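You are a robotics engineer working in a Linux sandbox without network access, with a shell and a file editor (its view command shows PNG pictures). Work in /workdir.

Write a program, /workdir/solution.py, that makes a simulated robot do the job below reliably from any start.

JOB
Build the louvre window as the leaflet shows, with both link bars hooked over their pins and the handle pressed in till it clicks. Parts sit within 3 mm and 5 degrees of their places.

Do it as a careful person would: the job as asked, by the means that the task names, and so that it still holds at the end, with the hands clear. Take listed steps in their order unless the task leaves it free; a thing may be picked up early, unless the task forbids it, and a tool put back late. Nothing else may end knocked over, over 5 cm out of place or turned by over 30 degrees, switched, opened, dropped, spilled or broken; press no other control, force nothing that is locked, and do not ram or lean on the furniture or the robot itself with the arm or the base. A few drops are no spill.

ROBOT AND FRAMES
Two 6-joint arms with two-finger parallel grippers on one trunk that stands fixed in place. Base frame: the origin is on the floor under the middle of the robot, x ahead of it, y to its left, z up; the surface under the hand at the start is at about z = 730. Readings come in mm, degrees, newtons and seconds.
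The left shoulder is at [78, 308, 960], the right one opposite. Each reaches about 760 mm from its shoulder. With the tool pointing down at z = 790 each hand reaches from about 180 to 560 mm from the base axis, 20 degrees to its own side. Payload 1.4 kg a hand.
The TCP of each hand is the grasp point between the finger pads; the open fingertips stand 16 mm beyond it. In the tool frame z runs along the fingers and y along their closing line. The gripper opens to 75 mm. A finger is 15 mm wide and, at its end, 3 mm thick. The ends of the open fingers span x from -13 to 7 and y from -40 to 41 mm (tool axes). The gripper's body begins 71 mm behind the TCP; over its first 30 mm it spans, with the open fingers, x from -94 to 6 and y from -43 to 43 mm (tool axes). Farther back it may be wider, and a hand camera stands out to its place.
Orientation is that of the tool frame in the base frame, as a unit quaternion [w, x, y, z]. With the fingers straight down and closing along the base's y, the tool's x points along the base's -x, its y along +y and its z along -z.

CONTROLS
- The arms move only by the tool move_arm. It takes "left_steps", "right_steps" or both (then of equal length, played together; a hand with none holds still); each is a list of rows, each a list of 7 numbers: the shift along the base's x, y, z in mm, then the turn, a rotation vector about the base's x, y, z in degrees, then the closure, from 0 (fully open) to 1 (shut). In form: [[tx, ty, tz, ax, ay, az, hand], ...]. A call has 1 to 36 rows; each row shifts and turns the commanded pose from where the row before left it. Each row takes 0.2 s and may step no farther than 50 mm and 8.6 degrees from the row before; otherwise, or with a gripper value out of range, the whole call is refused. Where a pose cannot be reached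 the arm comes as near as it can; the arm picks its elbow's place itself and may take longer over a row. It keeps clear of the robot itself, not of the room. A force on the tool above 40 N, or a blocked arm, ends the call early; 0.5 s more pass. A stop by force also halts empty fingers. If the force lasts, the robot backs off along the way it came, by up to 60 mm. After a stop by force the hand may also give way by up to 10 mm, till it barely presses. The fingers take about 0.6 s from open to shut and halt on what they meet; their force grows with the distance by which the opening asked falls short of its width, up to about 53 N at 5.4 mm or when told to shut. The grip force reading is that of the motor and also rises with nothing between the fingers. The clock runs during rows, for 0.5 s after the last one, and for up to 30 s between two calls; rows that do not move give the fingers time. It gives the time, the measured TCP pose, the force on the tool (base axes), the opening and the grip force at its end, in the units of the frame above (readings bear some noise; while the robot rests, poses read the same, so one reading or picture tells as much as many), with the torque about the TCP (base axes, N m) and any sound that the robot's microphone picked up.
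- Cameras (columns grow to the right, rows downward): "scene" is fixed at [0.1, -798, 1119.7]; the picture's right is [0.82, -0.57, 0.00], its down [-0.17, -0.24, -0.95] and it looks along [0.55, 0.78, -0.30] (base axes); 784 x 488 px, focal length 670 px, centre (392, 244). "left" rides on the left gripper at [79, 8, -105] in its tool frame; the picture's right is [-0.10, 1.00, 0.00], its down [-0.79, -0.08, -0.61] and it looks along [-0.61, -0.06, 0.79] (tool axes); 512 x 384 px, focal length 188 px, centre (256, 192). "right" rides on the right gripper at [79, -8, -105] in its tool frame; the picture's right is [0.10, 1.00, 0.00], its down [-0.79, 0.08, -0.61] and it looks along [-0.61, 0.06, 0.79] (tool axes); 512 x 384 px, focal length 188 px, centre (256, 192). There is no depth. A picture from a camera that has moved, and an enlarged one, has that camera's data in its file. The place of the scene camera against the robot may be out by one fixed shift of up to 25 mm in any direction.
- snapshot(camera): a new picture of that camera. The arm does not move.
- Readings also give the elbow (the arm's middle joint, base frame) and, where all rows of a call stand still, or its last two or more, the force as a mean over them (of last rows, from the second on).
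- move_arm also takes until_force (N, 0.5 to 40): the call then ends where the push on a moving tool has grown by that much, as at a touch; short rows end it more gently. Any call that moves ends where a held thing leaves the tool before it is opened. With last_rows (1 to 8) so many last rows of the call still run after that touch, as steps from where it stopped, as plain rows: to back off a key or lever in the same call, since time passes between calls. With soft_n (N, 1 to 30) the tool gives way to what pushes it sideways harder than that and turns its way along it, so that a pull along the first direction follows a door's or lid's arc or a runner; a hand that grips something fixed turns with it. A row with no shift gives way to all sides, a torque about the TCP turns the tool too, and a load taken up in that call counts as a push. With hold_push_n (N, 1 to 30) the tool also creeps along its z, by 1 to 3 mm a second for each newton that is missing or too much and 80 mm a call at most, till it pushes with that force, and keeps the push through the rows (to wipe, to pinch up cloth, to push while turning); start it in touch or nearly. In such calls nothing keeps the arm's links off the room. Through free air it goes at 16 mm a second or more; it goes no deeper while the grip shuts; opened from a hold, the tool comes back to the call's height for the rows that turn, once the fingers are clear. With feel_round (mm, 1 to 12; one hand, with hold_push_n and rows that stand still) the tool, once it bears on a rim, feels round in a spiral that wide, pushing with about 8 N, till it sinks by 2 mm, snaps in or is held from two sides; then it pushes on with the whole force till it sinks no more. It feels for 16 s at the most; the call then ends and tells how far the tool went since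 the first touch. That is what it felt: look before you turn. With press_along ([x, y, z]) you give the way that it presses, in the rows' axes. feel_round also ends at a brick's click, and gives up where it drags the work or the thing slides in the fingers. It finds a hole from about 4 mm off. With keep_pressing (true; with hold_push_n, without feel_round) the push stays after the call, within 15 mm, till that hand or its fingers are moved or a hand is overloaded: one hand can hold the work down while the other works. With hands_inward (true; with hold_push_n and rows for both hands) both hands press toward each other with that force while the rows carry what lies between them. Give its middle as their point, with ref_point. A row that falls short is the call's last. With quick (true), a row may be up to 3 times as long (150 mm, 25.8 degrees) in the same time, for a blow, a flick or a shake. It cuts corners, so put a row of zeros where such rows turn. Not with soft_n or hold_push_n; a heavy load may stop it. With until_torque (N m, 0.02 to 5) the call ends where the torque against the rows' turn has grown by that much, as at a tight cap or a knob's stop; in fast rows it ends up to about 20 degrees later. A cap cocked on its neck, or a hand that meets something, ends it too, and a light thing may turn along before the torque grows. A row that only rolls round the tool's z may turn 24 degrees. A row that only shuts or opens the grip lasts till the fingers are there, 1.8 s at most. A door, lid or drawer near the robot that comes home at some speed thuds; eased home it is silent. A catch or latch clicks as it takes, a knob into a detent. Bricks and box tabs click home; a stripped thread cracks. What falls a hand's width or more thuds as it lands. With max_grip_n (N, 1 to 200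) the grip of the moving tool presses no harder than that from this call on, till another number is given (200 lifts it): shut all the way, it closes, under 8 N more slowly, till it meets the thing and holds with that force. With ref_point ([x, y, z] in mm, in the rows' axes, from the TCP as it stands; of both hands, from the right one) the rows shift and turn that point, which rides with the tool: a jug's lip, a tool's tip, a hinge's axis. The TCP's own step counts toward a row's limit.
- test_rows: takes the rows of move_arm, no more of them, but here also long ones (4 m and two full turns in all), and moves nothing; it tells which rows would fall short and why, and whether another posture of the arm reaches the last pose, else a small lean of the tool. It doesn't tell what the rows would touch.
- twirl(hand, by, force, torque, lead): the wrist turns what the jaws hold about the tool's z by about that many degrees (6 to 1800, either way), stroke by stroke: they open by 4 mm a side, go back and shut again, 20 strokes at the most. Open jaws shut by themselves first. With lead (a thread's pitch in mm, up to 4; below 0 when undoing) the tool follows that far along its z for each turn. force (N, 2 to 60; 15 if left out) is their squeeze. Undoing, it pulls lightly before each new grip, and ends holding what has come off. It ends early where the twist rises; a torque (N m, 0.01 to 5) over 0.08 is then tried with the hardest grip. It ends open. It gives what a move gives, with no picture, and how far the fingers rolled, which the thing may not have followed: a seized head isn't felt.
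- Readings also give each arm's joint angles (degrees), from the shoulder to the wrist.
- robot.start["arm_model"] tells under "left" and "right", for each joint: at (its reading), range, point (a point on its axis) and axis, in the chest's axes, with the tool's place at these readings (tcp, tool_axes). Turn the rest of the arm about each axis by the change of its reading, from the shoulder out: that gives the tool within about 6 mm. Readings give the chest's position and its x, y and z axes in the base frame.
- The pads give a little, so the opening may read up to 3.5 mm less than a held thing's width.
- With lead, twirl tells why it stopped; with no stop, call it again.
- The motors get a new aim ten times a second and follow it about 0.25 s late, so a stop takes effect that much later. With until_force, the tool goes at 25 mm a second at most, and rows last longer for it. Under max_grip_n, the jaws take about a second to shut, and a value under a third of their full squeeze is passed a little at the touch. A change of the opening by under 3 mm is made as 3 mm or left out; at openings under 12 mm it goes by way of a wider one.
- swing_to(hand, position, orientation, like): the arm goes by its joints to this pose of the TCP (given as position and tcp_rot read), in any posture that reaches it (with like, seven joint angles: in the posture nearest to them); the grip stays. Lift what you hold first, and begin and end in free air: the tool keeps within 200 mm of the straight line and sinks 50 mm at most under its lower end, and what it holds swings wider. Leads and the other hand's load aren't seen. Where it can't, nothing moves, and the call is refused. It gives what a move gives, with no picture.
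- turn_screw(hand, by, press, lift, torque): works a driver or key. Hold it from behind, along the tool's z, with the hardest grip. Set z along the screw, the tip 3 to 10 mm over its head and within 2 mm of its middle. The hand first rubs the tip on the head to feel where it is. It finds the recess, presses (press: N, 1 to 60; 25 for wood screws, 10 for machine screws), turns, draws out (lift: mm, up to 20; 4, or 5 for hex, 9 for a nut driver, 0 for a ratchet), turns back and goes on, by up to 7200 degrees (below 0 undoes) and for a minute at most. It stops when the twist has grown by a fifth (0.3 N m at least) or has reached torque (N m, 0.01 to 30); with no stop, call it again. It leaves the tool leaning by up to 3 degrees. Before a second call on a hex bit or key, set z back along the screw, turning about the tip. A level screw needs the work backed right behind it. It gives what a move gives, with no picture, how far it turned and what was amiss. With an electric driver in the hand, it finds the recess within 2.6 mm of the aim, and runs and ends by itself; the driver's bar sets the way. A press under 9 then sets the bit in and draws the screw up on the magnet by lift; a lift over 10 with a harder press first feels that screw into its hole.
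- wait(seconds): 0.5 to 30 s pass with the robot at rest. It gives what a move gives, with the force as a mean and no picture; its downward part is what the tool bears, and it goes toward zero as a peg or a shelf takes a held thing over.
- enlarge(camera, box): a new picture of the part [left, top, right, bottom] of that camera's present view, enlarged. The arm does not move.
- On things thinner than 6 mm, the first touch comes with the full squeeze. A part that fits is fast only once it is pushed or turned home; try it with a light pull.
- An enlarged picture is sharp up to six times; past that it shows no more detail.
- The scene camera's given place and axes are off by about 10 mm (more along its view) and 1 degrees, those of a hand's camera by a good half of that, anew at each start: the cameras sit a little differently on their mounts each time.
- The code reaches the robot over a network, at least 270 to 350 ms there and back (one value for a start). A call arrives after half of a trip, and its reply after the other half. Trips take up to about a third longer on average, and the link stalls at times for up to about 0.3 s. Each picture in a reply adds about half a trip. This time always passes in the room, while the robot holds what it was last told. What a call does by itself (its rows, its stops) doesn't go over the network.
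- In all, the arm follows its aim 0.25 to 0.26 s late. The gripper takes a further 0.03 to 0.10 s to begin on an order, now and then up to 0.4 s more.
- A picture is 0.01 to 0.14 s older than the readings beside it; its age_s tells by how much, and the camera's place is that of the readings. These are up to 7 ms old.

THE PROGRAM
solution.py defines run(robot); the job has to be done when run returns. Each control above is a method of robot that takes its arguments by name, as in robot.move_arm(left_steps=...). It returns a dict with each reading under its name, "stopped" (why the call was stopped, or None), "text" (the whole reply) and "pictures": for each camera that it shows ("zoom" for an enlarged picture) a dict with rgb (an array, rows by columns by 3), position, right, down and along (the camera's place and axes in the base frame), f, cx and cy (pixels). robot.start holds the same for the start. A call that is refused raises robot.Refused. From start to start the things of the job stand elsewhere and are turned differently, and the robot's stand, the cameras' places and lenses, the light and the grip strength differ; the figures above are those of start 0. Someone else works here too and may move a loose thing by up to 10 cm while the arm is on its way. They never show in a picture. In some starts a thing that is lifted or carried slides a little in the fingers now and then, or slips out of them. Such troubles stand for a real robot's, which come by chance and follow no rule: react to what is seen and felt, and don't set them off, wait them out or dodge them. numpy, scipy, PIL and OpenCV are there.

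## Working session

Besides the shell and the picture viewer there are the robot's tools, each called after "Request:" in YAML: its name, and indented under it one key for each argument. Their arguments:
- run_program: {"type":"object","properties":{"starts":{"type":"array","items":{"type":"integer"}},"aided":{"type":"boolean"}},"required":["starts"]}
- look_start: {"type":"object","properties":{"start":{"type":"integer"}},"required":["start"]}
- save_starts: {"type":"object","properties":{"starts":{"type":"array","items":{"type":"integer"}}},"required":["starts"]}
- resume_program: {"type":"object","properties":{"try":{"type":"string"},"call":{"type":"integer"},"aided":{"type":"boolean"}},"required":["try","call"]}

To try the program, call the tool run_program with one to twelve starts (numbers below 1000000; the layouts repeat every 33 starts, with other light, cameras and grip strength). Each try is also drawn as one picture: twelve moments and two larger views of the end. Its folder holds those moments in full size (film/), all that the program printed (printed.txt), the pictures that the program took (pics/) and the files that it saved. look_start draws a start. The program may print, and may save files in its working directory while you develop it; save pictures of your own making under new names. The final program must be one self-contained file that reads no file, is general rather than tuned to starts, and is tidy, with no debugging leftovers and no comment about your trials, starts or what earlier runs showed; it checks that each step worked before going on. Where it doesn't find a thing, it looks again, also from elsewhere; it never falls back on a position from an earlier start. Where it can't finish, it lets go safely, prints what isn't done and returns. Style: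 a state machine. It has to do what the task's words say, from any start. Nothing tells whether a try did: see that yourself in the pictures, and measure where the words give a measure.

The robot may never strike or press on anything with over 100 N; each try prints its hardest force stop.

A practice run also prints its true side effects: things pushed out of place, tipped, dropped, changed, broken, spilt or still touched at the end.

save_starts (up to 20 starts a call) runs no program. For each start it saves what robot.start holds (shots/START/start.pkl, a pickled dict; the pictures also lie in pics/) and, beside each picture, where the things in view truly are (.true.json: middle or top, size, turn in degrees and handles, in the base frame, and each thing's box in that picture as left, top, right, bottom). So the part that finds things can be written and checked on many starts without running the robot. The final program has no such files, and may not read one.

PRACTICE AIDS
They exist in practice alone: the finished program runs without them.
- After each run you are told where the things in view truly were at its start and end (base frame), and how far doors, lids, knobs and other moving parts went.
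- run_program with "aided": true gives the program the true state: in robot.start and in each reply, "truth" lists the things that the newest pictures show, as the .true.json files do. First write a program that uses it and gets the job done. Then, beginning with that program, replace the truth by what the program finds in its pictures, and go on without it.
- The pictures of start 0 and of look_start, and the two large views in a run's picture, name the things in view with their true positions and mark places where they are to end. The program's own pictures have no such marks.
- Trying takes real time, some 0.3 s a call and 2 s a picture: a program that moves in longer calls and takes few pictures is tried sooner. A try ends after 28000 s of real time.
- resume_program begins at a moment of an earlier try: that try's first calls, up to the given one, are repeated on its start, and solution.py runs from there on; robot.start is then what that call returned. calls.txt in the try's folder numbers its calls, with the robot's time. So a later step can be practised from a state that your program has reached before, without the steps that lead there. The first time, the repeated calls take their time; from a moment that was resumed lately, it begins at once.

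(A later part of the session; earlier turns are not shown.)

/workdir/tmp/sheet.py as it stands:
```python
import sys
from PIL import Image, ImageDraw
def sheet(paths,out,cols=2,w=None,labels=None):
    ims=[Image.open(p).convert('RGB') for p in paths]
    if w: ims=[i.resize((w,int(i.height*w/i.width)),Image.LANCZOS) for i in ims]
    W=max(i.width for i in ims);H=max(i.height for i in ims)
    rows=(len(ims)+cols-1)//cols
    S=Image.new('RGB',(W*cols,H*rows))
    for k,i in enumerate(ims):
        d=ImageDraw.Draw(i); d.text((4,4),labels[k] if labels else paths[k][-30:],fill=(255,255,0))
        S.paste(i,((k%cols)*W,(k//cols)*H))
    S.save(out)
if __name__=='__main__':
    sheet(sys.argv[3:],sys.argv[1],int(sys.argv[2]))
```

```bash
cd /workdir; sed -n '280,330p' runs/027_start82/out.txt | sed 's/\[ */[/g; s/  */ /g' | cut -c1-220
```

```text
[862] FIT 61 strays
[862] STATE choosing call 162 step 2
[869] picks [('left', array([296., -133., 736.]), 376, 0), ('left', array([330., -220., 739.]), 301, 0), ('right', array([187., -174., 762.]), 217, 114), ('right', array([296., -133., 736.]), 179, 0), ('right', array([33
[869] STATE picking call 162 step 2
[884] move right 13 to [320.6 -260.1 785.4] err [-0.8 0.9 -0.8] dq [0.1 0.2 0.1 -0.2 -0.1 0.2] F [0.1 0.3 2.1] w 55.8 
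[886] FIT 62 part [78. 65. 52. 53.] 0.78 254 [-1.1 0.1 -0.3 -0.6 -0.6 -0.4] | err [-1.8 -0.8 -1.1]
[890] move right 7 to [322.6 -244.2 762.3] err [-1.3 -2.7 2. ] dq [-0.6 -0.7 0.2 0.6 0. 0.1] F [-1.6 -1.9 5.2] w 55.8 
[893] move right 6 to [322.6 -244.2 762.3] err [-0.7 -1.3 2.7] dq [-0.2 -0.6 -0.2 1.2 0.1 0.1] F [-4.2 -3.3 9.7] w 55.4 
[896] HEARD 167 stopped in row 4 (right hand): the force on the tool passed its limit at 44 N (the readings are from after the stop); the commanded pose is now the measured one
[896] CUT stopped in row 4 (right hand): the force on the tool passed its limit at 44 N (the readings are from after the stop); the commanded pose is now the measured one []
[896] move right 4 to [325.4 -233.4 745.7] err [-3.8 -11.2 20.4] dq [-2.5 -5.1 -0.9 7.7 -0.1 0.1] F [-2. -2.5 4.5] w 55.8 STOPPED
[896] SETBACK EXCEPTION Traceback (most recent call last):
 File "solution.py", line 2386, in run
 state = state()
 File "solution.py", line 2299, in picking
 return self.routing if self.pick(self.step.kind, self.plan) else self.choosing
 ~~~~~~~~~^^^^^^^^^^^^^^^^^^^^^^^^^^^
 File "solution.py", line 2043, in pick
 self.close_in(arm, part, pick.grasp, pick.width)
 ~~~~~~~~~~~~~^^^^^^^^^^^^^^^^^^^^^^^^^^^^^^^^^^^
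 File "solution.py", line 2019, in close_in
 self.glide(arm, goal, speed=8, trust=0)
 ~~~~~~~~~~^^^^^^^^^^^^^^^^^^^^^^^^^^^^^
 File "solution.py", line 1270, in glide
 self.follow({arm: self.pace(arm, self.line(arm, arm.tool, *goals), speed)}, trust=trust)
 ~~~~~~~~~~~^^^^^^^^^^^^^^^^^^^^^^^^^^^^^^^^^^^^^^^^^^^^^^^^^^^^^^^^^^^^^^^^^^^^^^^^^^^^^
 File "solution.py", line 1219, in follow
 raise Stopped("an arm was stopped on its way")
<run_path>.Stopped: an arm was stopped on its way

[896] STATE recovering call 167 step 2
[897] move right 2 to [321.6 -244.5 776.1] err [0. 0.4 -5.6] dq [0.1 1.3 0.3 -1.6 0. -0. ] F [0.9 -0.5 -0.8] w 55.8 
[897] STATE choosing call 168 step 2
[904] picks [('left', array([296., -133., 736.]), 376, 0), ('left', array([329., -220., 739.]), 311, 340), ('right', array([187., -174., 762.]), 217, 114), ('right', array([296., -133., 736.]), 179, 0), ('right', array([
[904] STATE picking call 168 step 2
[914] move right 17 to [304.8 -137. 794.8] err [-0.1 1.1 -4.3] dq [0.5 0.7 0.1 -0.9 0.3 -0.5] F [-0.8 -1.4 0.8] w 55.8 
[916] FIT 63 part [78. 57. 43. 33.] 0.78 378 [-0.7 2. 2.8 -1.2 -0.1 -0. ] | err [-1.4 1.7 0.6]
[920] move right 6 to [304.2 -133.4 769.7] err [-1.2 2.1 -1.8] dq [0.4 0.4 -0. -0.3 -0.1 0.2] F [-0.1 0.8 1.9] w 55.8 
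[922] move right 6 to [304.2 -133.4 769.7] err [-0.9 1.1 -2. ] dq [0.3 0.3 0.1 -0.5 0.1 0.1] F [1. 0.7 1.6] w 55.8 
[924] move right 4 to [304.4 -133. 749.7] err [-0.9 0.7 7. ] dq [-0. -1.2 -0.1 1.3 -0.4 -0.2] F [-2.5 -1.5 8.4] w 55.8 
[924] closed right short 7.0 width 55.8 32.5 [-0.9 0.7 7. 0.4 0.2 0.2]
[928] move right 4 to [303.3 -133.4 804.7] err [0.8 0.3 -1.2] dq [-0.1 0.2 0. -0.4 -0.1 0. ] F [-2.7 -0.7 -0.1] w 55.8 
[928] SETBACK the fingers did not close on the part as they should
[928] STATE recovering call 175 step 2
[928] STATE choosing call 175 step 2
[934] picks [('left', array([296., -131., 739.]), 375, 340), ('left', array([329., -220., 739.]), 309, 340), ('right', array([187., -174., 762.]), 217, 114), ('right', array([296., -131., 739.]), 177, 340), ('right', arr
[934] STATE searching call 175 step 2
[942] move left 1 to [285.6 382.7 944. ] err [-0.2 0.2 -0.5] dq [-0. 0.1 0. -0. 0. -0.1] F [-1. 0. 1.1] w 21.1 
[942] move right 5 to [226.6 -155.1 909.4] err [0.4 0.2 -0.2] dq [-0. 0.3 -0.2 0.2 -0.1 -0.1] F [0.7 0.4 -0.4] w 55.8 
[946] move left 1 to [285.6 382.7 944. ] err [-0.2 0.2 -0.5] dq [-0. 0.1 0. -0. 0. -0.1] F [0.6 -0.6 -0.3] w 21.1 
[946] move right 6 to [253.9 -40.3 870.7] err [-0.4 -2.5 0.1] dq [-0.2 -0.3 0.6 -0.2 0. -0.4] F [-2.7 -2.3 0. ] w 55.8 
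```

```bash
cd /workdir; f() { grep -v "   move" $1 | sed 's/\[ */[/g; s/  */ /g; s/array(//g; s/\.,/,/g; s/\.\])/]/g' | cut -c1-200; }; f runs/027_start100/out.txt | grep -n "stray \|picks\|drags\|STATE [sd]\|CUT\|SETB\|seated" | cut -c1-210 | tail -75
```

```text
136:[696] STATE searching call 125 step 2
137:[713] stray [702. -259.7 736.6] 0.94 0.49 650 [-0. 1. 0.]
140:[713] picks [('right', [702, -260, 737], 451, 142)]
141:[715] drags [('right', [702, -260, 737], 400, [-74.2, -126.7, 25. ]))]
142:[715] STATE searching call 131 step 2
143:[733] stray [699.4 -257.4 740.5] 1.07 0.76 1037 [0.1 1. 0. ]
146:[733] picks [('right', [699, -257, 741], 170, 60)]
181:[886] seated a clip in the jamb without the bush 0.85 [0.2 0.5 0.8]
183:[886] picks []
184:[886] drags []
185:[886] STATE searching call 176 step 3
188:[902] picks []
189:[902] drags []
190:[902] STATE searching call 182 step 3
191:[920] stray [462.1 -201.4 748.6] 0.98 0.66 750 [-0.3 1. -0. ]
192:[920] stray [237.6 -97. 736.5] 0.56 0.31 448 [0.3 -0.9 -0.1]
195:[921] picks [('right', [462, -201, 749], 378, 16)]
196:[926] drags [('left', [462, -201, 749], 534, [-161.8, -2.1, -50. ])), ('right', [462, -201, 749], 429, [-150, 0, -0])]
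222:[1083] SETBACK something is in the left hand's way
257:[1212] seated a clip in the jamb with the bush 0.82 [0.1 0.4 -0.2]
259:[1213] picks []
260:[1213] drags []
261:[1213] STATE searching call 255 step 4
264:[1231] picks []
265:[1231] drags []
266:[1231] STATE searching call 261 step 4
267:[1255] stray [235.5 -53. 735.3] 0.50 0.21 197 [0. 1. -0.]
270:[1255] picks []
271:[1255] drags []
272:[1255] STATE searching call 267 step 4
273:[1276] stray [511.6 -458.9 739.2] 0.98 0.76 915 [0.1 1. 0. ]
276:[1278] picks [('right', [512, -459, 739], 185, 0)]
280:[1294] CUT stopped in row 1 (right hand): the force on the tool passed its limit at 40 N (the readings are from after the stop); the commanded pose is now the measured one []
319:[1463] seated a clip in the jamb with the bush 0.82 [0.1 -0.5 0.4]
321:[1463] picks []
322:[1463] drags []
323:[1463] STATE searching call 312 step 5
326:[1489] picks []
327:[1489] drags []
328:[1489] STATE searching call 318 step 5
329:[1515] stray [243.9 -58. 764.1] 0.77 0.35 409 [0.3 -0.9 -0.2]
330:[1515] stray [241.2 -152.4 753.1] 0.70 0.29 277 [0.3 -1. 0.1]
333:[1515] picks []
334:[1515] drags []
335:[1515] STATE searching call 324 step 5
336:[1542] stray [805. -470.7 751.5] 0.49 0.25 172 [-0.9 -0.3 -0.3]
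339:[1543] picks []
340:[1543] drags []
341:[1543] STATE searching call 330 step 5
344:[1564] picks []
345:[1564] drags []
346:[1564] STATE searching call 336 step 5
347:[1584] stray [206.8 273.8 759.8] 0.53 0.45 538 [-0.4 0.7 0.5]
350:[1588] picks [('left', [207, 274, 760], 286, 98)]
351:[1588] STATE searching call 342 step 5
352:[1611] stray [229.8 300.8 762.9] 0.53 0.29 395 [-0.7 0.2 -0.7]
355:[1612] picks []
356:[1612] drags []
357:[1612] STATE searching call 348 step 5
358:[1632] stray [553.6 -47.1 738.6] 0.56 0.39 384 [0.5 -0.9 -0. ]
361:[1632] picks []
362:[1632] drags []
363:[1632] STATE searching call 354 step 5
364:[1654] stray [235.4 348.4 737. ] 0.70 0.35 373 [0.1 -1. 0. ]
367:[1654] picks []
368:[1654] drags []
369:[1654] STATE searching call 360 step 5
372:[1681] picks []
373:[1681] drags []
374:[1681] STATE searching call 366 step 5
377:[1702] picks []
378:[1702] drags []
379:[1702] STATE searching call 372 step 5
380:[1726] stray [237.4 -139.4 734.8] 0.52 0.26 371 [0.2 -1. -0. ]
381:[1726] stray [237.2 -22.4 735. ] 0.49 0.23 308 [0.1 1. -0. ]
```

```bash
cd /workdir; python tmp/sheet.py tmp/s1.png 3 runs/027_start59/fit/125_0.jpg runs/027_start86/fit/135_0.jpg runs/027_start86/fit/190_0.jpg; python -c "
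import cv2; i=cv2.imread('/workdir/tmp/s1.png'); print(i.shape); cv2.imwrite('/workdir/tmp/s1.png',cv2.resize(i,None,fx=.7,fy=.7,interpolation=cv2.INTER_AREA))"
```

```text
(576, 2304, 3)
```

View /workdir/tmp/s1.png

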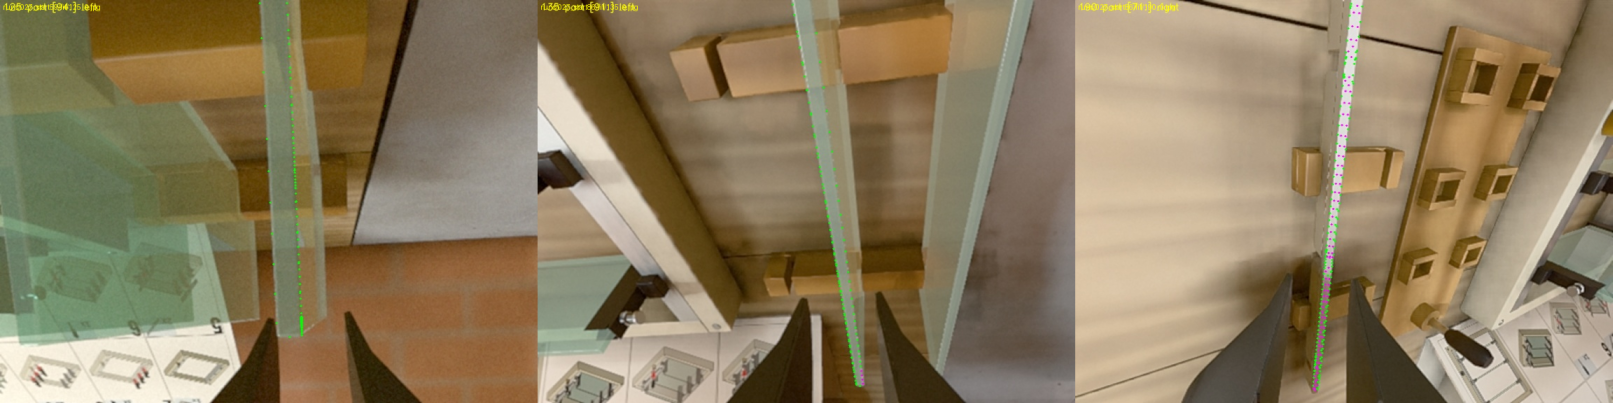

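```bash
cd /workdir; f() { grep -v "   move" $1 | sed 's/\[ */[/g; s/  */ /g; s/array(//g; s/\.,/,/g; s/\.\])/]/g' | cut -c1-260; }; for s in 100 82 59 86; do echo == $s; f runs/027_start$s/out.txt | sed -n '/STATE surveying/,/STATE choosing/p' | grep "standing\|stray \|handle"; done; grep -n "FIT.*strays" runs/027_start100/out.txt | tr '\n' ' '; head -c 900 runs/027_start100/replies.txt; head -12 runs/027_start100/calls.txt | cut -c1-150
```

```text
== 100
[167] standing pale [([663.3, 81.6, 729.9, 0. , -0. , -0.4]), 1.09), ([695.9, -674. , 730. , 0. , 0. , -0.6]), 1.03)]
[202] standing green [([511.6, 243.5, 736.6, 0.2, -0.1, -0. ]), 0.73), ([511. , 297.8, 737.1, 0.1, -0. , 0. ]), 0.66), ([511. , 352.5, 736.3, 0.4, -0. , 0.2]), 0.5)]
[213] standing orange [([510.9, -207.1, 730. , -0. , 0. , 0.8]), 0.55)]
[225] handle [0.6 0.7 0.6 -0.9 -0.2 -0.1] 0.8228928984989581
[234] standing gleaming [([511. , -295.1, 735.9, 1. , 0.5, 0.2]), 0.59), ([512.2, -334.7, 735.9, 1.3, 0.4, 0.2]), 0.5)]
[261] stray [575.1 -195.3 741.3] 0.93 0.67 1195 [0.1 1. 0. ]
[261] stray [445. -369.9 737.3] 0.93 0.69 2670 [0.1 1. -0. ]
[261] stray [631.9 -255.3 739.9] 0.85 0.67 1008 [0.4 0.9 -0. ]
[261] stray [497.3 -466.4 756.5] 0.60 0.24 498 [-0.2 -0.8 0.6]
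== 82
[159] standing pale [([656.6, -630.5, 730. , 0. , 0. , 0. ]), 0.8), ([634.8, 115.5, 730. , -0. , 0. , 0.1]), 0.64)]
[188] standing green [([459.6, 347.7, 735.3, 0.1, 1.1, 0.4]), 0.81), ([462.4, 414.2, 735.7, 6.8, -0.4, 0.2]), 0.64), ([460.6, 292.7, 734.9, 0.3, -0.2, 0.3]), 0.5)]
[197] standing orange [([459.3, -162.1, 730. , 0. , 0. , -176.9]), 0.33)]
[223] standing gleaming []
[258] stray [535.6 -361. 737.8] 0.73 0.52 1319 [-0. 1. -0.2]
[258] stray [322.9 -224. 736.2] 0.69 0.59 1386 [0. 1. 0.1]
[258] stray [195.7 -79.1 767.1] 0.66 0.32 349 [-1. -0.1 -0.3]
[258] stray [547.4 -90.5 742.1] 0.62 0.36 825 [0.8 0.6 0. ]
[258] stray [292.9 -133.9 753. ] 0.55 0.31 481 [0.2 0.9 0.4]
[258] stray [432.2 -403.9 744.2] 0.55 0.28 747 [0.9 0.5 0. ]
[258] stray [186.5 -174.5 761.9] 0.46 0.41 437 [0.3 -1. 0. ]
== 59
[148] standing pale [([679.6, 23.5, 730. , -0. , 0. , -0.6]), 1.06), ([697.4, -678.3, 730. , 0. , 0. , 0.1]), 0.9)]
[173] standing green [([512.1, 240.3, 736.6, 0.6, -0.4, 0.2]), 0.69), ([510.9, 346.6, 735.4, -2.2, 1.3, -0.3]), 0.55), ([509.4, 275.7, 738.4, -11.3, 0.6, -0. ]), 0.49)]
[178] standing orange [([511.7, -209.9, 730. , -0. , -0. , 0.1]), 0.7)]
[187] handle [0.7 0.6 0.3 -0.2 1.7 -0. ] 0.7763174048510962
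[195] standing gleaming [([514.2, -299. , 734.5, 0.6, -0. , -0. ]), 0.58), ([512.6, -339.1, 735. , 1.2, 1. , -0.4]), 0.5)]
[230] stray [344.2 -268.2 737.7] 1.10 0.84 1865 [0.1 1. 0. ]
[230] stray [371.5 -182.5 737.1] 1.08 0.82 2027 [0.1 1. 0. ]
[230] stray [607.6 -242.7 751.1] 0.88 0.80 2354 [-1. 0. -0.]
[230] stray [524.9 -423.2 736.4] 0.86 0.64 1932 [0.1 -1. -0. ]
[230] stray [737.2 -224.4 735.7] 0.96 0.75 1155 [0.1 1. -0. ]
[230] stray [482.7 -169.3 780.7] 0.95 0.78 1171 [0. -0. 1.]
== 86
[146] standing pale [([649.5, -575.6, 730. , -0. , -0. , -0.3]), 0.91), ([614.5, 139.6, 730. , -0. , 0. , 1.3]), 0.67)]
[167] standing green [([459.7, 452.1, 738.1, 0.5, -0.1, -0.1]), 0.82), ([462. , 390.2, 737.1, -3.8, 0.2, 0. ]), 0.47), ([459.5, 341.7, 737.1, 0.1, 0.4, -0.2]), 0.46)]
[172] standing orange [([457.4, -110.5, 730. , -0. , -0. , -0.1]), 0.7)]
[178] handle [-0.1 0. 0.3 -0.1 -0.3 -0. ] 0.7752596653738376
[185] standing gleaming [([460.6, -199.2, 736.6, 0.9, -0.3, 0. ]), 0.46), ([458.6, -238.9, 736.4, 1. , -0. , 0.2]), 0.36)]
[228] stray [373.1 -299.3 738. ] 1.02 0.76 1792 [0.1 1. 0. ]
[228] stray [680. -140.5 737.8] 0.97 0.72 1139 [0.1 1. 0. ]
[228] stray [396.1 -109.7 742.6] 0.81 0.57 1149 [-0. 1. -0.]
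[228] stray [304.5 -209.5 737.4] 1.11 0.73 1175 [0.2 1. -0. ]
[228] stray [255.8 -131.3 737.4] 0.98 0.70 889 [0.1 1. 0. ]
[228] stray [290.6 -102.9 737.4] 0.91 0.71 1200 [0.1 1. 0. ]
[228] stray [191.3 -145.5 746. ] 0.53 0.29 264 [1. 0.2 -0. ]
72:[ 261] FIT 1 strays 214:[ 713] FIT 36 strays 226:[ 733] FIT 37 strays 294:[ 902] FIT 55 strays 307:[ 920] FIT 56 strays 419:[1231] FIT 89 strays 431:[1255] FIT 90 strays 443:[1276] FIT 91 strays 519:[1489] FIT 112 strays 532:[1515] FIT 113 strays 544:[1542] FIT 114 strays 555:[1564] FIT 115 strays 567:[1584] FIT 116 strays 578:[1611] FIT 117 strays 590:[1632] FIT 118 strays 602:[1654] FIT 119 strays 613:[1680] FIT 120 strays 624:[1702] FIT 121 strays 637:[1726] FIT 122 strays == 1 move_arm ['stopped', 'text', 'time', "left joints allow a turn about the tool's z of", "right joints allow a turn about the tool's z of", 'chest position', 'chest axes', 'truth', 'pictures']
time: 4.3
left_position: [417.7, 319.1, 949.5]
left_tcp_rot: [0.277, 0.681, -0.575, 0.358]
left_contact_force: [1.7, 1.2, 1.4]
left_ft_torque: [-0.02, 0.0, -0.03]
left_width: 74.9
left_grasp_force: 0.1
left_joint angles: [-28.4, 33.4, 0.0, 93.6, 74.0, 39.2, 61.2]
left_elbow: [204.9, 378.9, 1179.9]
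right_position: [342.4, -173.7, 986.2]
right_tcp_rot: [-0.051, 0.074, 0.993, 0.08]
right_contact_force: [-1.0, -0.7, -0.4]
right_ft_torque: [-0.05, -0.02, 0.01]
right_width: 74.9
right_grasp_force: 0.1
right_joint angles: [15.2, 18.6, 0.0, 83.4, 80.5, 79.4, 23.5]
right_elbow: [159.9, -273.1, 1210.0]
left joints allow a turn about the tool's z of: [190.0, -50.0]
right joints allow a turn about the tool'1 4.3 s move_arm
2 4.7 s snapshot
3 5.2 s snapshot
4 16.6 s move_arm
5 16.9 s snapshot
6 17.5 s snapshot
7 23.6 s move_arm
8 24.0 s snapshot
9 24.5 s snapshot
10 35.1 s move_arm
11 35.5 s snapshot
12 36.0 s snapshot
```

```bash
cd /workdir; ls runs/027_start100/fit/001_*; python tmp/sheet.py tmp/s1.png 3 runs/027_start100/fit/001_*.jpg;  python -c "
import cv2; i=cv2.imread('/workdir/tmp/s1.png'); print(i.shape); cv2.imwrite('/workdir/tmp/s1.png',cv2.resize(i,None,fx=.65,fy=.65,interpolation=cv2.INTER_AREA))"
```

```text
runs/027_start100/fit/001_0.jpg
runs/027_start100/fit/001_1.jpg
runs/027_start100/fit/001_2.jpg
runs/027_start100/fit/001_3.jpg
runs/027_start100/fit/001_4.jpg
runs/027_start100/fit/001_5.jpg
runs/027_start100/fit/001_6.jpg
runs/027_start100/fit/001_7.jpg
(1728, 2304, 3)
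```

View /workdir/tmp/s1.png

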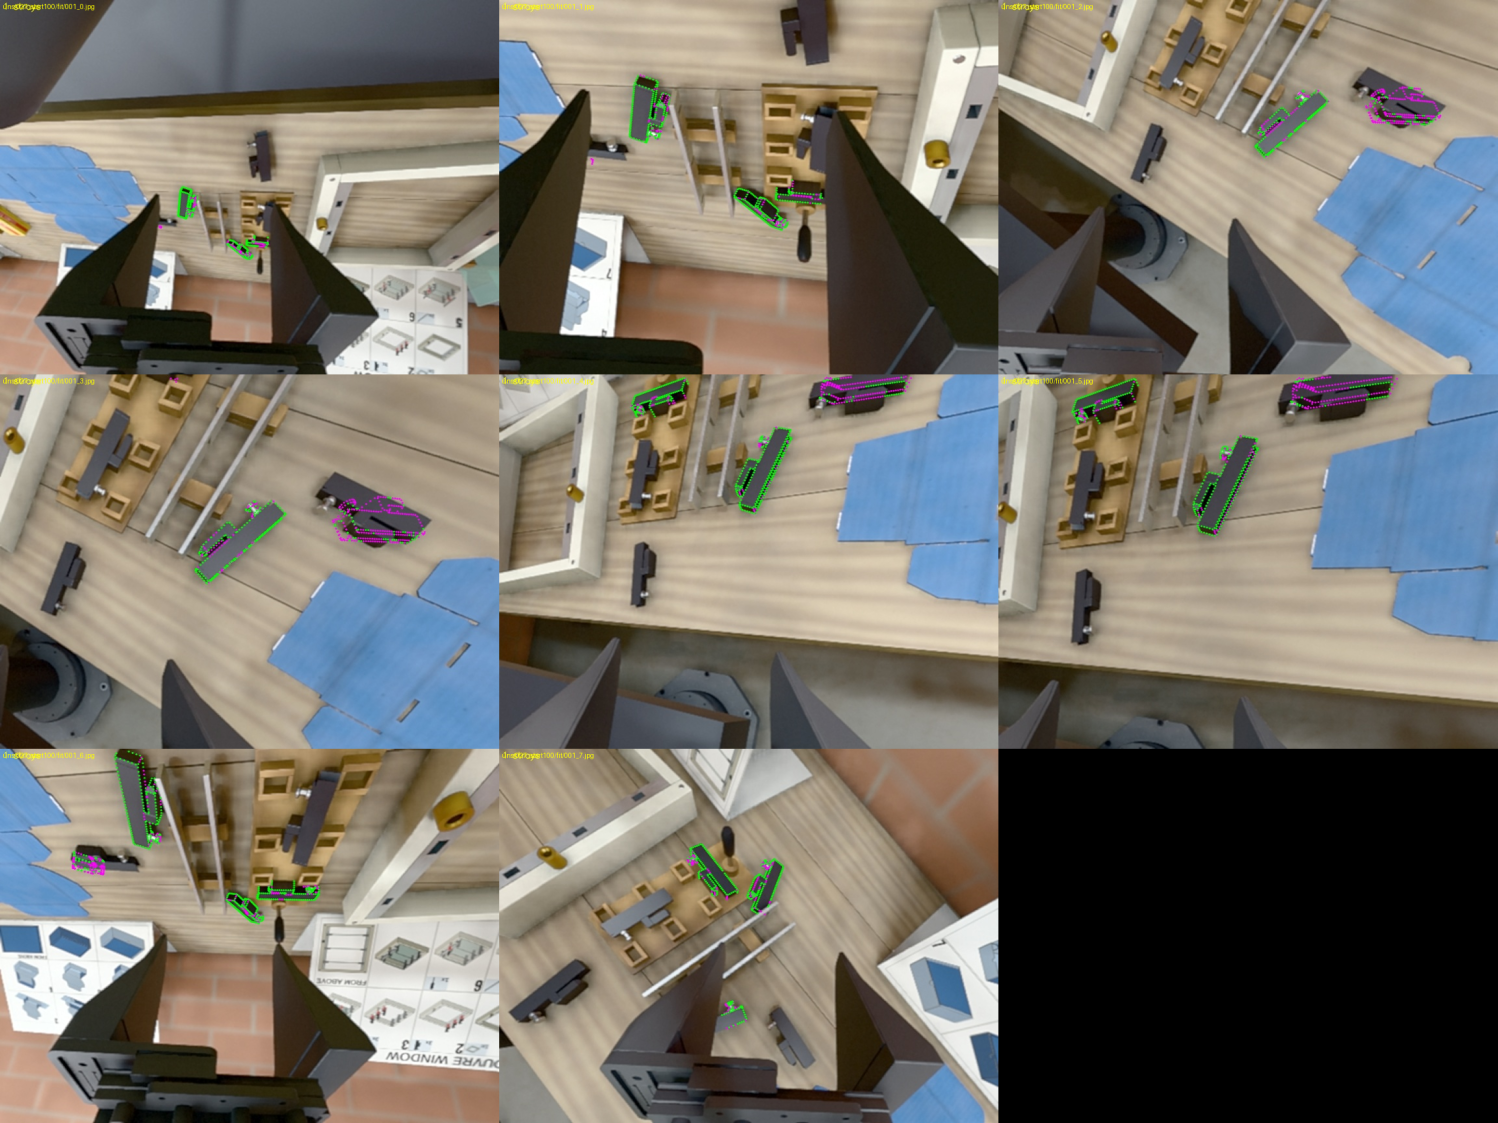

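```bash
cd /workdir; grep "sight\|fingers \|frame 0" runs/027_start82/out.txt | head -32 | sed 's/\[ */[/g; s/  */ /g' | cut -c1-110; python tmp/sheet.py tmp/s1.png 3 runs/027_start82/fit/001_*.jpg;  python -c "
import cv2; i=cv2.imread('/workdir/tmp/s1.png'); cv2.imwrite('/workdir/tmp/s1.png',cv2.resize(i,None,fx=.65,fy=.65,interpolation=cv2.INTER_AREA))"
```

```text
[14] frame 0.7011578457204225 1904.956880140119 [np.float32(1.2627342), np.float32(0.16029671)] [443.9 112.4 7
[17] sight right 0 0.70 1906 [-4.3 16.1 5.3 -2.9 -0.4 -0.4]
[21] sight left 1 0.81 2556 [-13.1 -15.4 2. 3.3 -2.8 -4.3]
[41] sight right 2 0.74 2099 [0.7 -2.1 -3.3 0.6 -0.3 -0.4]
[43] sight left 3 0.72 2313 [-10.4 -5.6 6.3 0. 0.1 0.6]
[59] sight right 4 0.80 2673 [-1.3 -7. -1.7 0.3 1.2 0.8]
[62] sight left 5 0.88 3003 [0.7 -2.9 1.4 0. 0.1 -0.3]
[77] sight right 6 0.72 2233 [-2.5 1.5 -0.1 0.3 -0.4 0.2]
[79] sight left 7 0.80 2695 [-0.4 -0.7 -1. 0.3 0.3 -0. ]
[85] fingers left (np.float64(0.8833670978965152), np.float64(73.59214360003651)) [-0.3 0.9 -0.3 0. -0.2 0.2]
[88] fingers right (np.float64(0.9031525096037378), np.float64(76.00718188361738)) [-0.5 2.5 -0.3 0.2 -0.1 0.6
[96] sight right 10 0.63 1302 [1.5 0.8 -1.8 0.3 -0.1 -0.3]
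[103] sight left 12 0.85 2644 [0.3 -0.4 1.6 -0.1 0.2 -0. ]
[117] sight right 15 0.55 1627 [1.7 -2.7 3.5 0.8 -0.7 -0. ]
[123] sight left 17 0.80 2561 [0.4 -0.7 0.9 -0. -0.3 0.1]
[138] sight right 20 0.81 843 [2.9 1.1 9.7 0.2 -0.9 -0.2]
[144] sight left 22 0.81 1079 [0.3 4.1 1.3 -0.7 0.1 -0.2]
[198] sight right 11 0.48 651 [-0.9 -7.4 -2.8 -0.9 0. 1.8]
[199] sight right 14 0.54 621 [-1.7 -9.5 -3.7 -0.7 -0.1 2. ]
[200] sight right 16 0.43 509 [3.6 -3.3 2.4 0.1 -1.2 0.6]
[202] sight right 19 0.28 330 [-1.8 -4.6 -1.6 0.1 -1.9 0.6]
[203] sight right 21 0.53 817 [4.7 -6.6 0.7 0.2 -2. 2.2]
[204] sight right 24 0.54 780 [5. -7.1 2.2 0.1 -2. 2.3]
[206] sight right 25 0.60 642 [4.4 -7.5 0.1 0. -1.1 2.2]
[207] sight right 26 0.54 591 [-1.6 -10.6 -3.9 -0.3 -0.3 2.5]
[928] SETBACK the fingers did not close on the part as they should
[2134] SETBACK the fingers did not close on the part as they should
[2237] SETBACK the fingers did not close on the part as they should
```

View /workdir/tmp/s1.png

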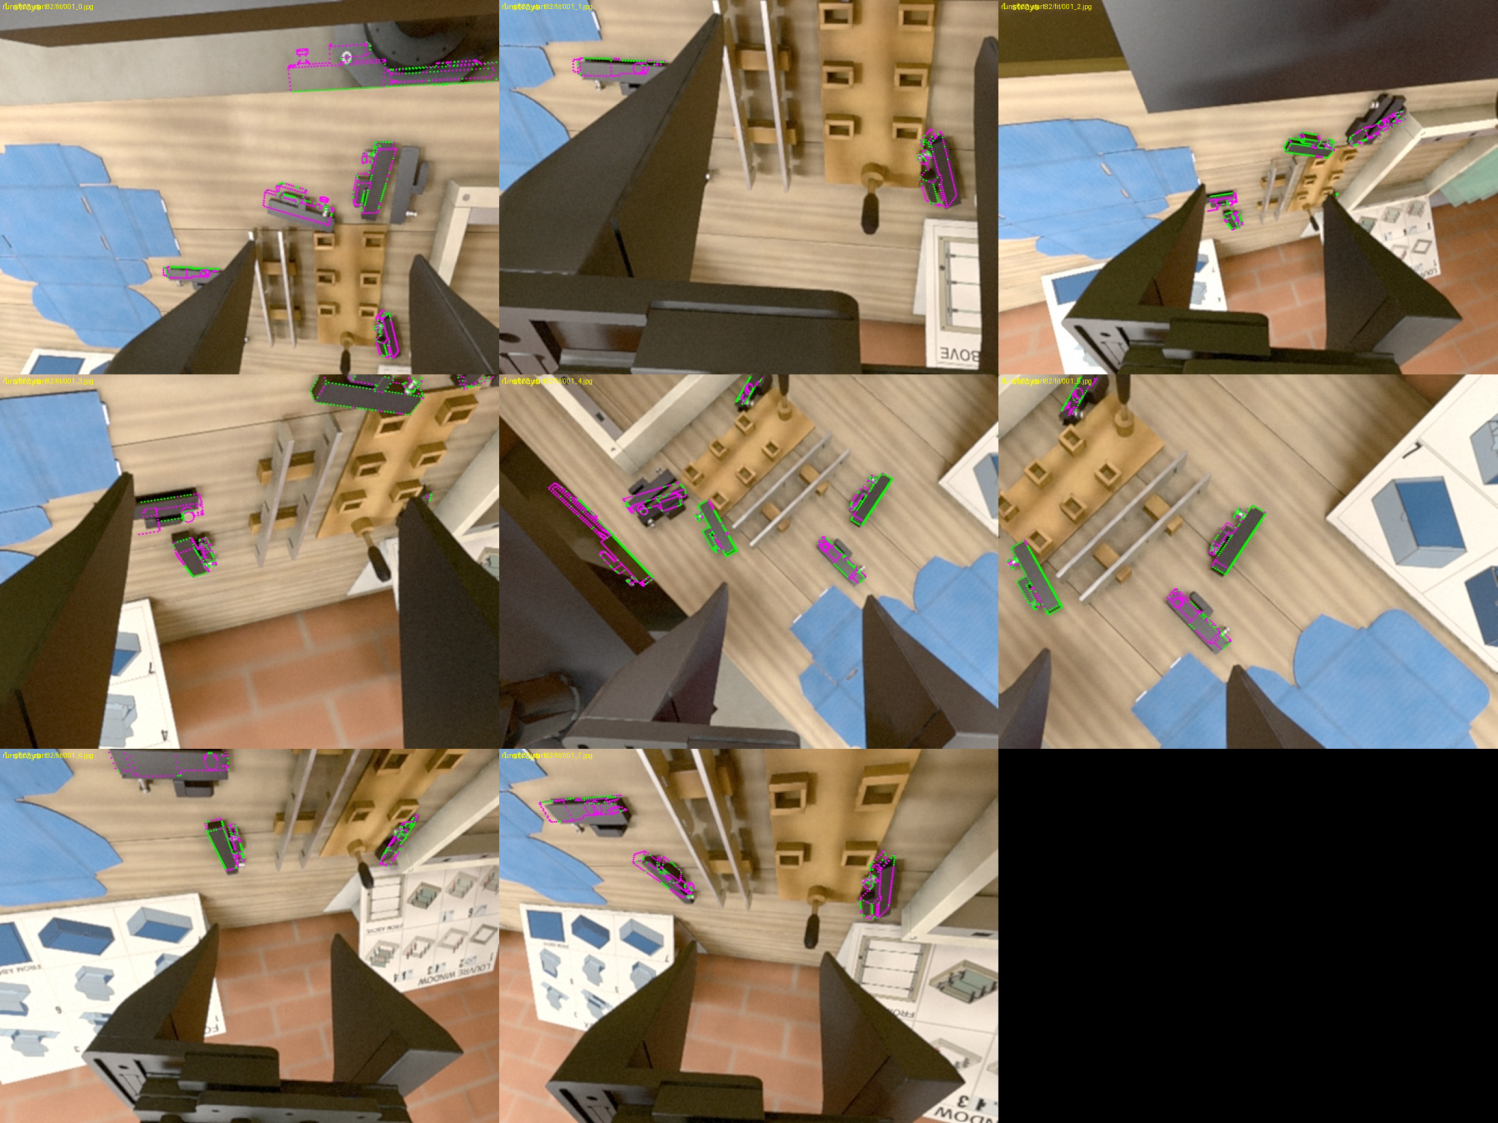

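```bash
cd /workdir; grep -A12 "^== 16 " runs/027_start82/replies.txt | cut -c1-200 | head -5; grep -A40 "^== 16 " runs/027_start82/replies.txt | cut -c1-200 | sed -n '18,30p'; cat runs/027_start82/pics/016_zoom.json; sed -n '13,37p' runs/027_start82/calls.txt | awk '{printf "%s:%s ",$1,$4}'; cat dev/mock.py | head -50
```

```text
== 16 snapshot ['stopped', 'text', 'taken', 'truth', 'pictures']
taken
== 17 enlarge ['stopped', 'text', '1.51 times; it has an f, cx and cy of its own', 'truth', 'pictures']
1.51 times; it has an f, cx and cy of its own
== 18 snapshot ['stopped', 'text', 'taken', 'truth', 'pictures']
left_grasp_force: 0.0
left_joint angles: [31.8, -36.1, 0.0, 135.5, 55.2, 116.7, 39.9]
left_elbow: [-55.1, 371.2, 1173.0]
right_position: [178.8, -383.3, 928.2]
right_tcp_rot: [0.199, 0.064, 0.967, 0.147]
right_contact_force: [0.7, -1.3, 0.9]
right_ft_torque: [0.0, 0.02, -0.02]
right_width: 74.9
right_grasp_force: 0.1
right_joint angles: [-55.6, -24.3, 0.0, 136.4, 66.9, 61.4, -47.8]
right_elbow: [10.1, -226.8, 1200.9]
left joints allow a turn about the tool's z of: [180.0, -80.0]
right joints allow a turn about the tool's z of: [20.0, -70.0]
13:enlarge 14:enlarge 15:move_arm 16:snapshot 17:enlarge 18:snapshot 19:enlarge 20:enlarge 21:move_arm 22:snapshot 23:enlarge 24:snapshot 25:enlarge 26:enlarge 27:move_arm 28:snapshot 29:enlarge 30:snapshot 31:enlarge 32:enlarge 33:move_arm 34:enlarge 35:move_arm 36:enlarge 37:move_arm """Kinematic stand-in for the robot: checks calls, returns the start's pictures."""
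import pickle,numpy as np,copy
from scipy.spatial.transform import Rotation
class Mock:
    class Refused(Exception): pass
    def __init__(s,G,k):
        s.G=G; s.start=pickle.load(open(f'/workdir/shots/{k}/start.pkl','rb')); s.A={d:G['Arm'](d,s.start) for d in('left','right')}
        s.T={d:s.A[d].tool for d in s.A}; s.w={d:75. for d in s.A}; s.t=0; s.n=0; s.least={d:0 for d in s.A}
    def reply(s,**k):
        r=dict(stopped=None,text='',time=s.t,**k); s.n+=1
        for d,a in s.A.items():
            T=s.T[d]; q=a.ik(T,-99); r[d+'_position']=T[:3,3].round(1); r[d+'_tcp_rot']=np.roll(Rotation.from_matrix(T[:3,:3]).as_quat(),1).round(3)
            r[d+'_joint angles']=np.insert(q,2,0).round(1); r[d+'_width']=s.w[d]; r[d+'_contact_force']=[0,0,0]
        return r
    def move_arm(s,**k):
        for d in s.A:
            rows=k.get(d+'_steps')
            if rows:
                assert len(rows)<=36; n=len(rows)
                for r in rows:
                    assert np.linalg.norm(r[:3])<=50 and np.linalg.norm(r[3:6])<=8.6 and 0<=r[6]<=1,r
                    s.T[d]=s.G['nudge'](s.T[d],r[:6]); s.w[d]=max(75*(1-r[6]),s.least[d])
        s.t+=n*.2+.9; return s.reply()
    def snapshot(s,camera): s.t+=.6; return s.reply(pictures={camera:s.start['pictures'][camera]})
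    def enlarge(s,camera,box): s.t+=.6; return dict(text='',stopped=None,pictures={'zoom':s.start['pictures'][camera]})cat: runs/027_start82/pics/016_zoom.json: No such file or directory
```

```bash
cd /workdir; wc -l src/*
```

```text
   257 src/a_geometry.py
   102 src/b_models.py
   182 src/c_arm.py
   434 src/d_vision.py
   375 src/e_motion.py
   299 src/f_scene.py
   285 src/g_plans.py
   294 src/h_skills.py
   166 src/i_machine.py
  2394 total
```

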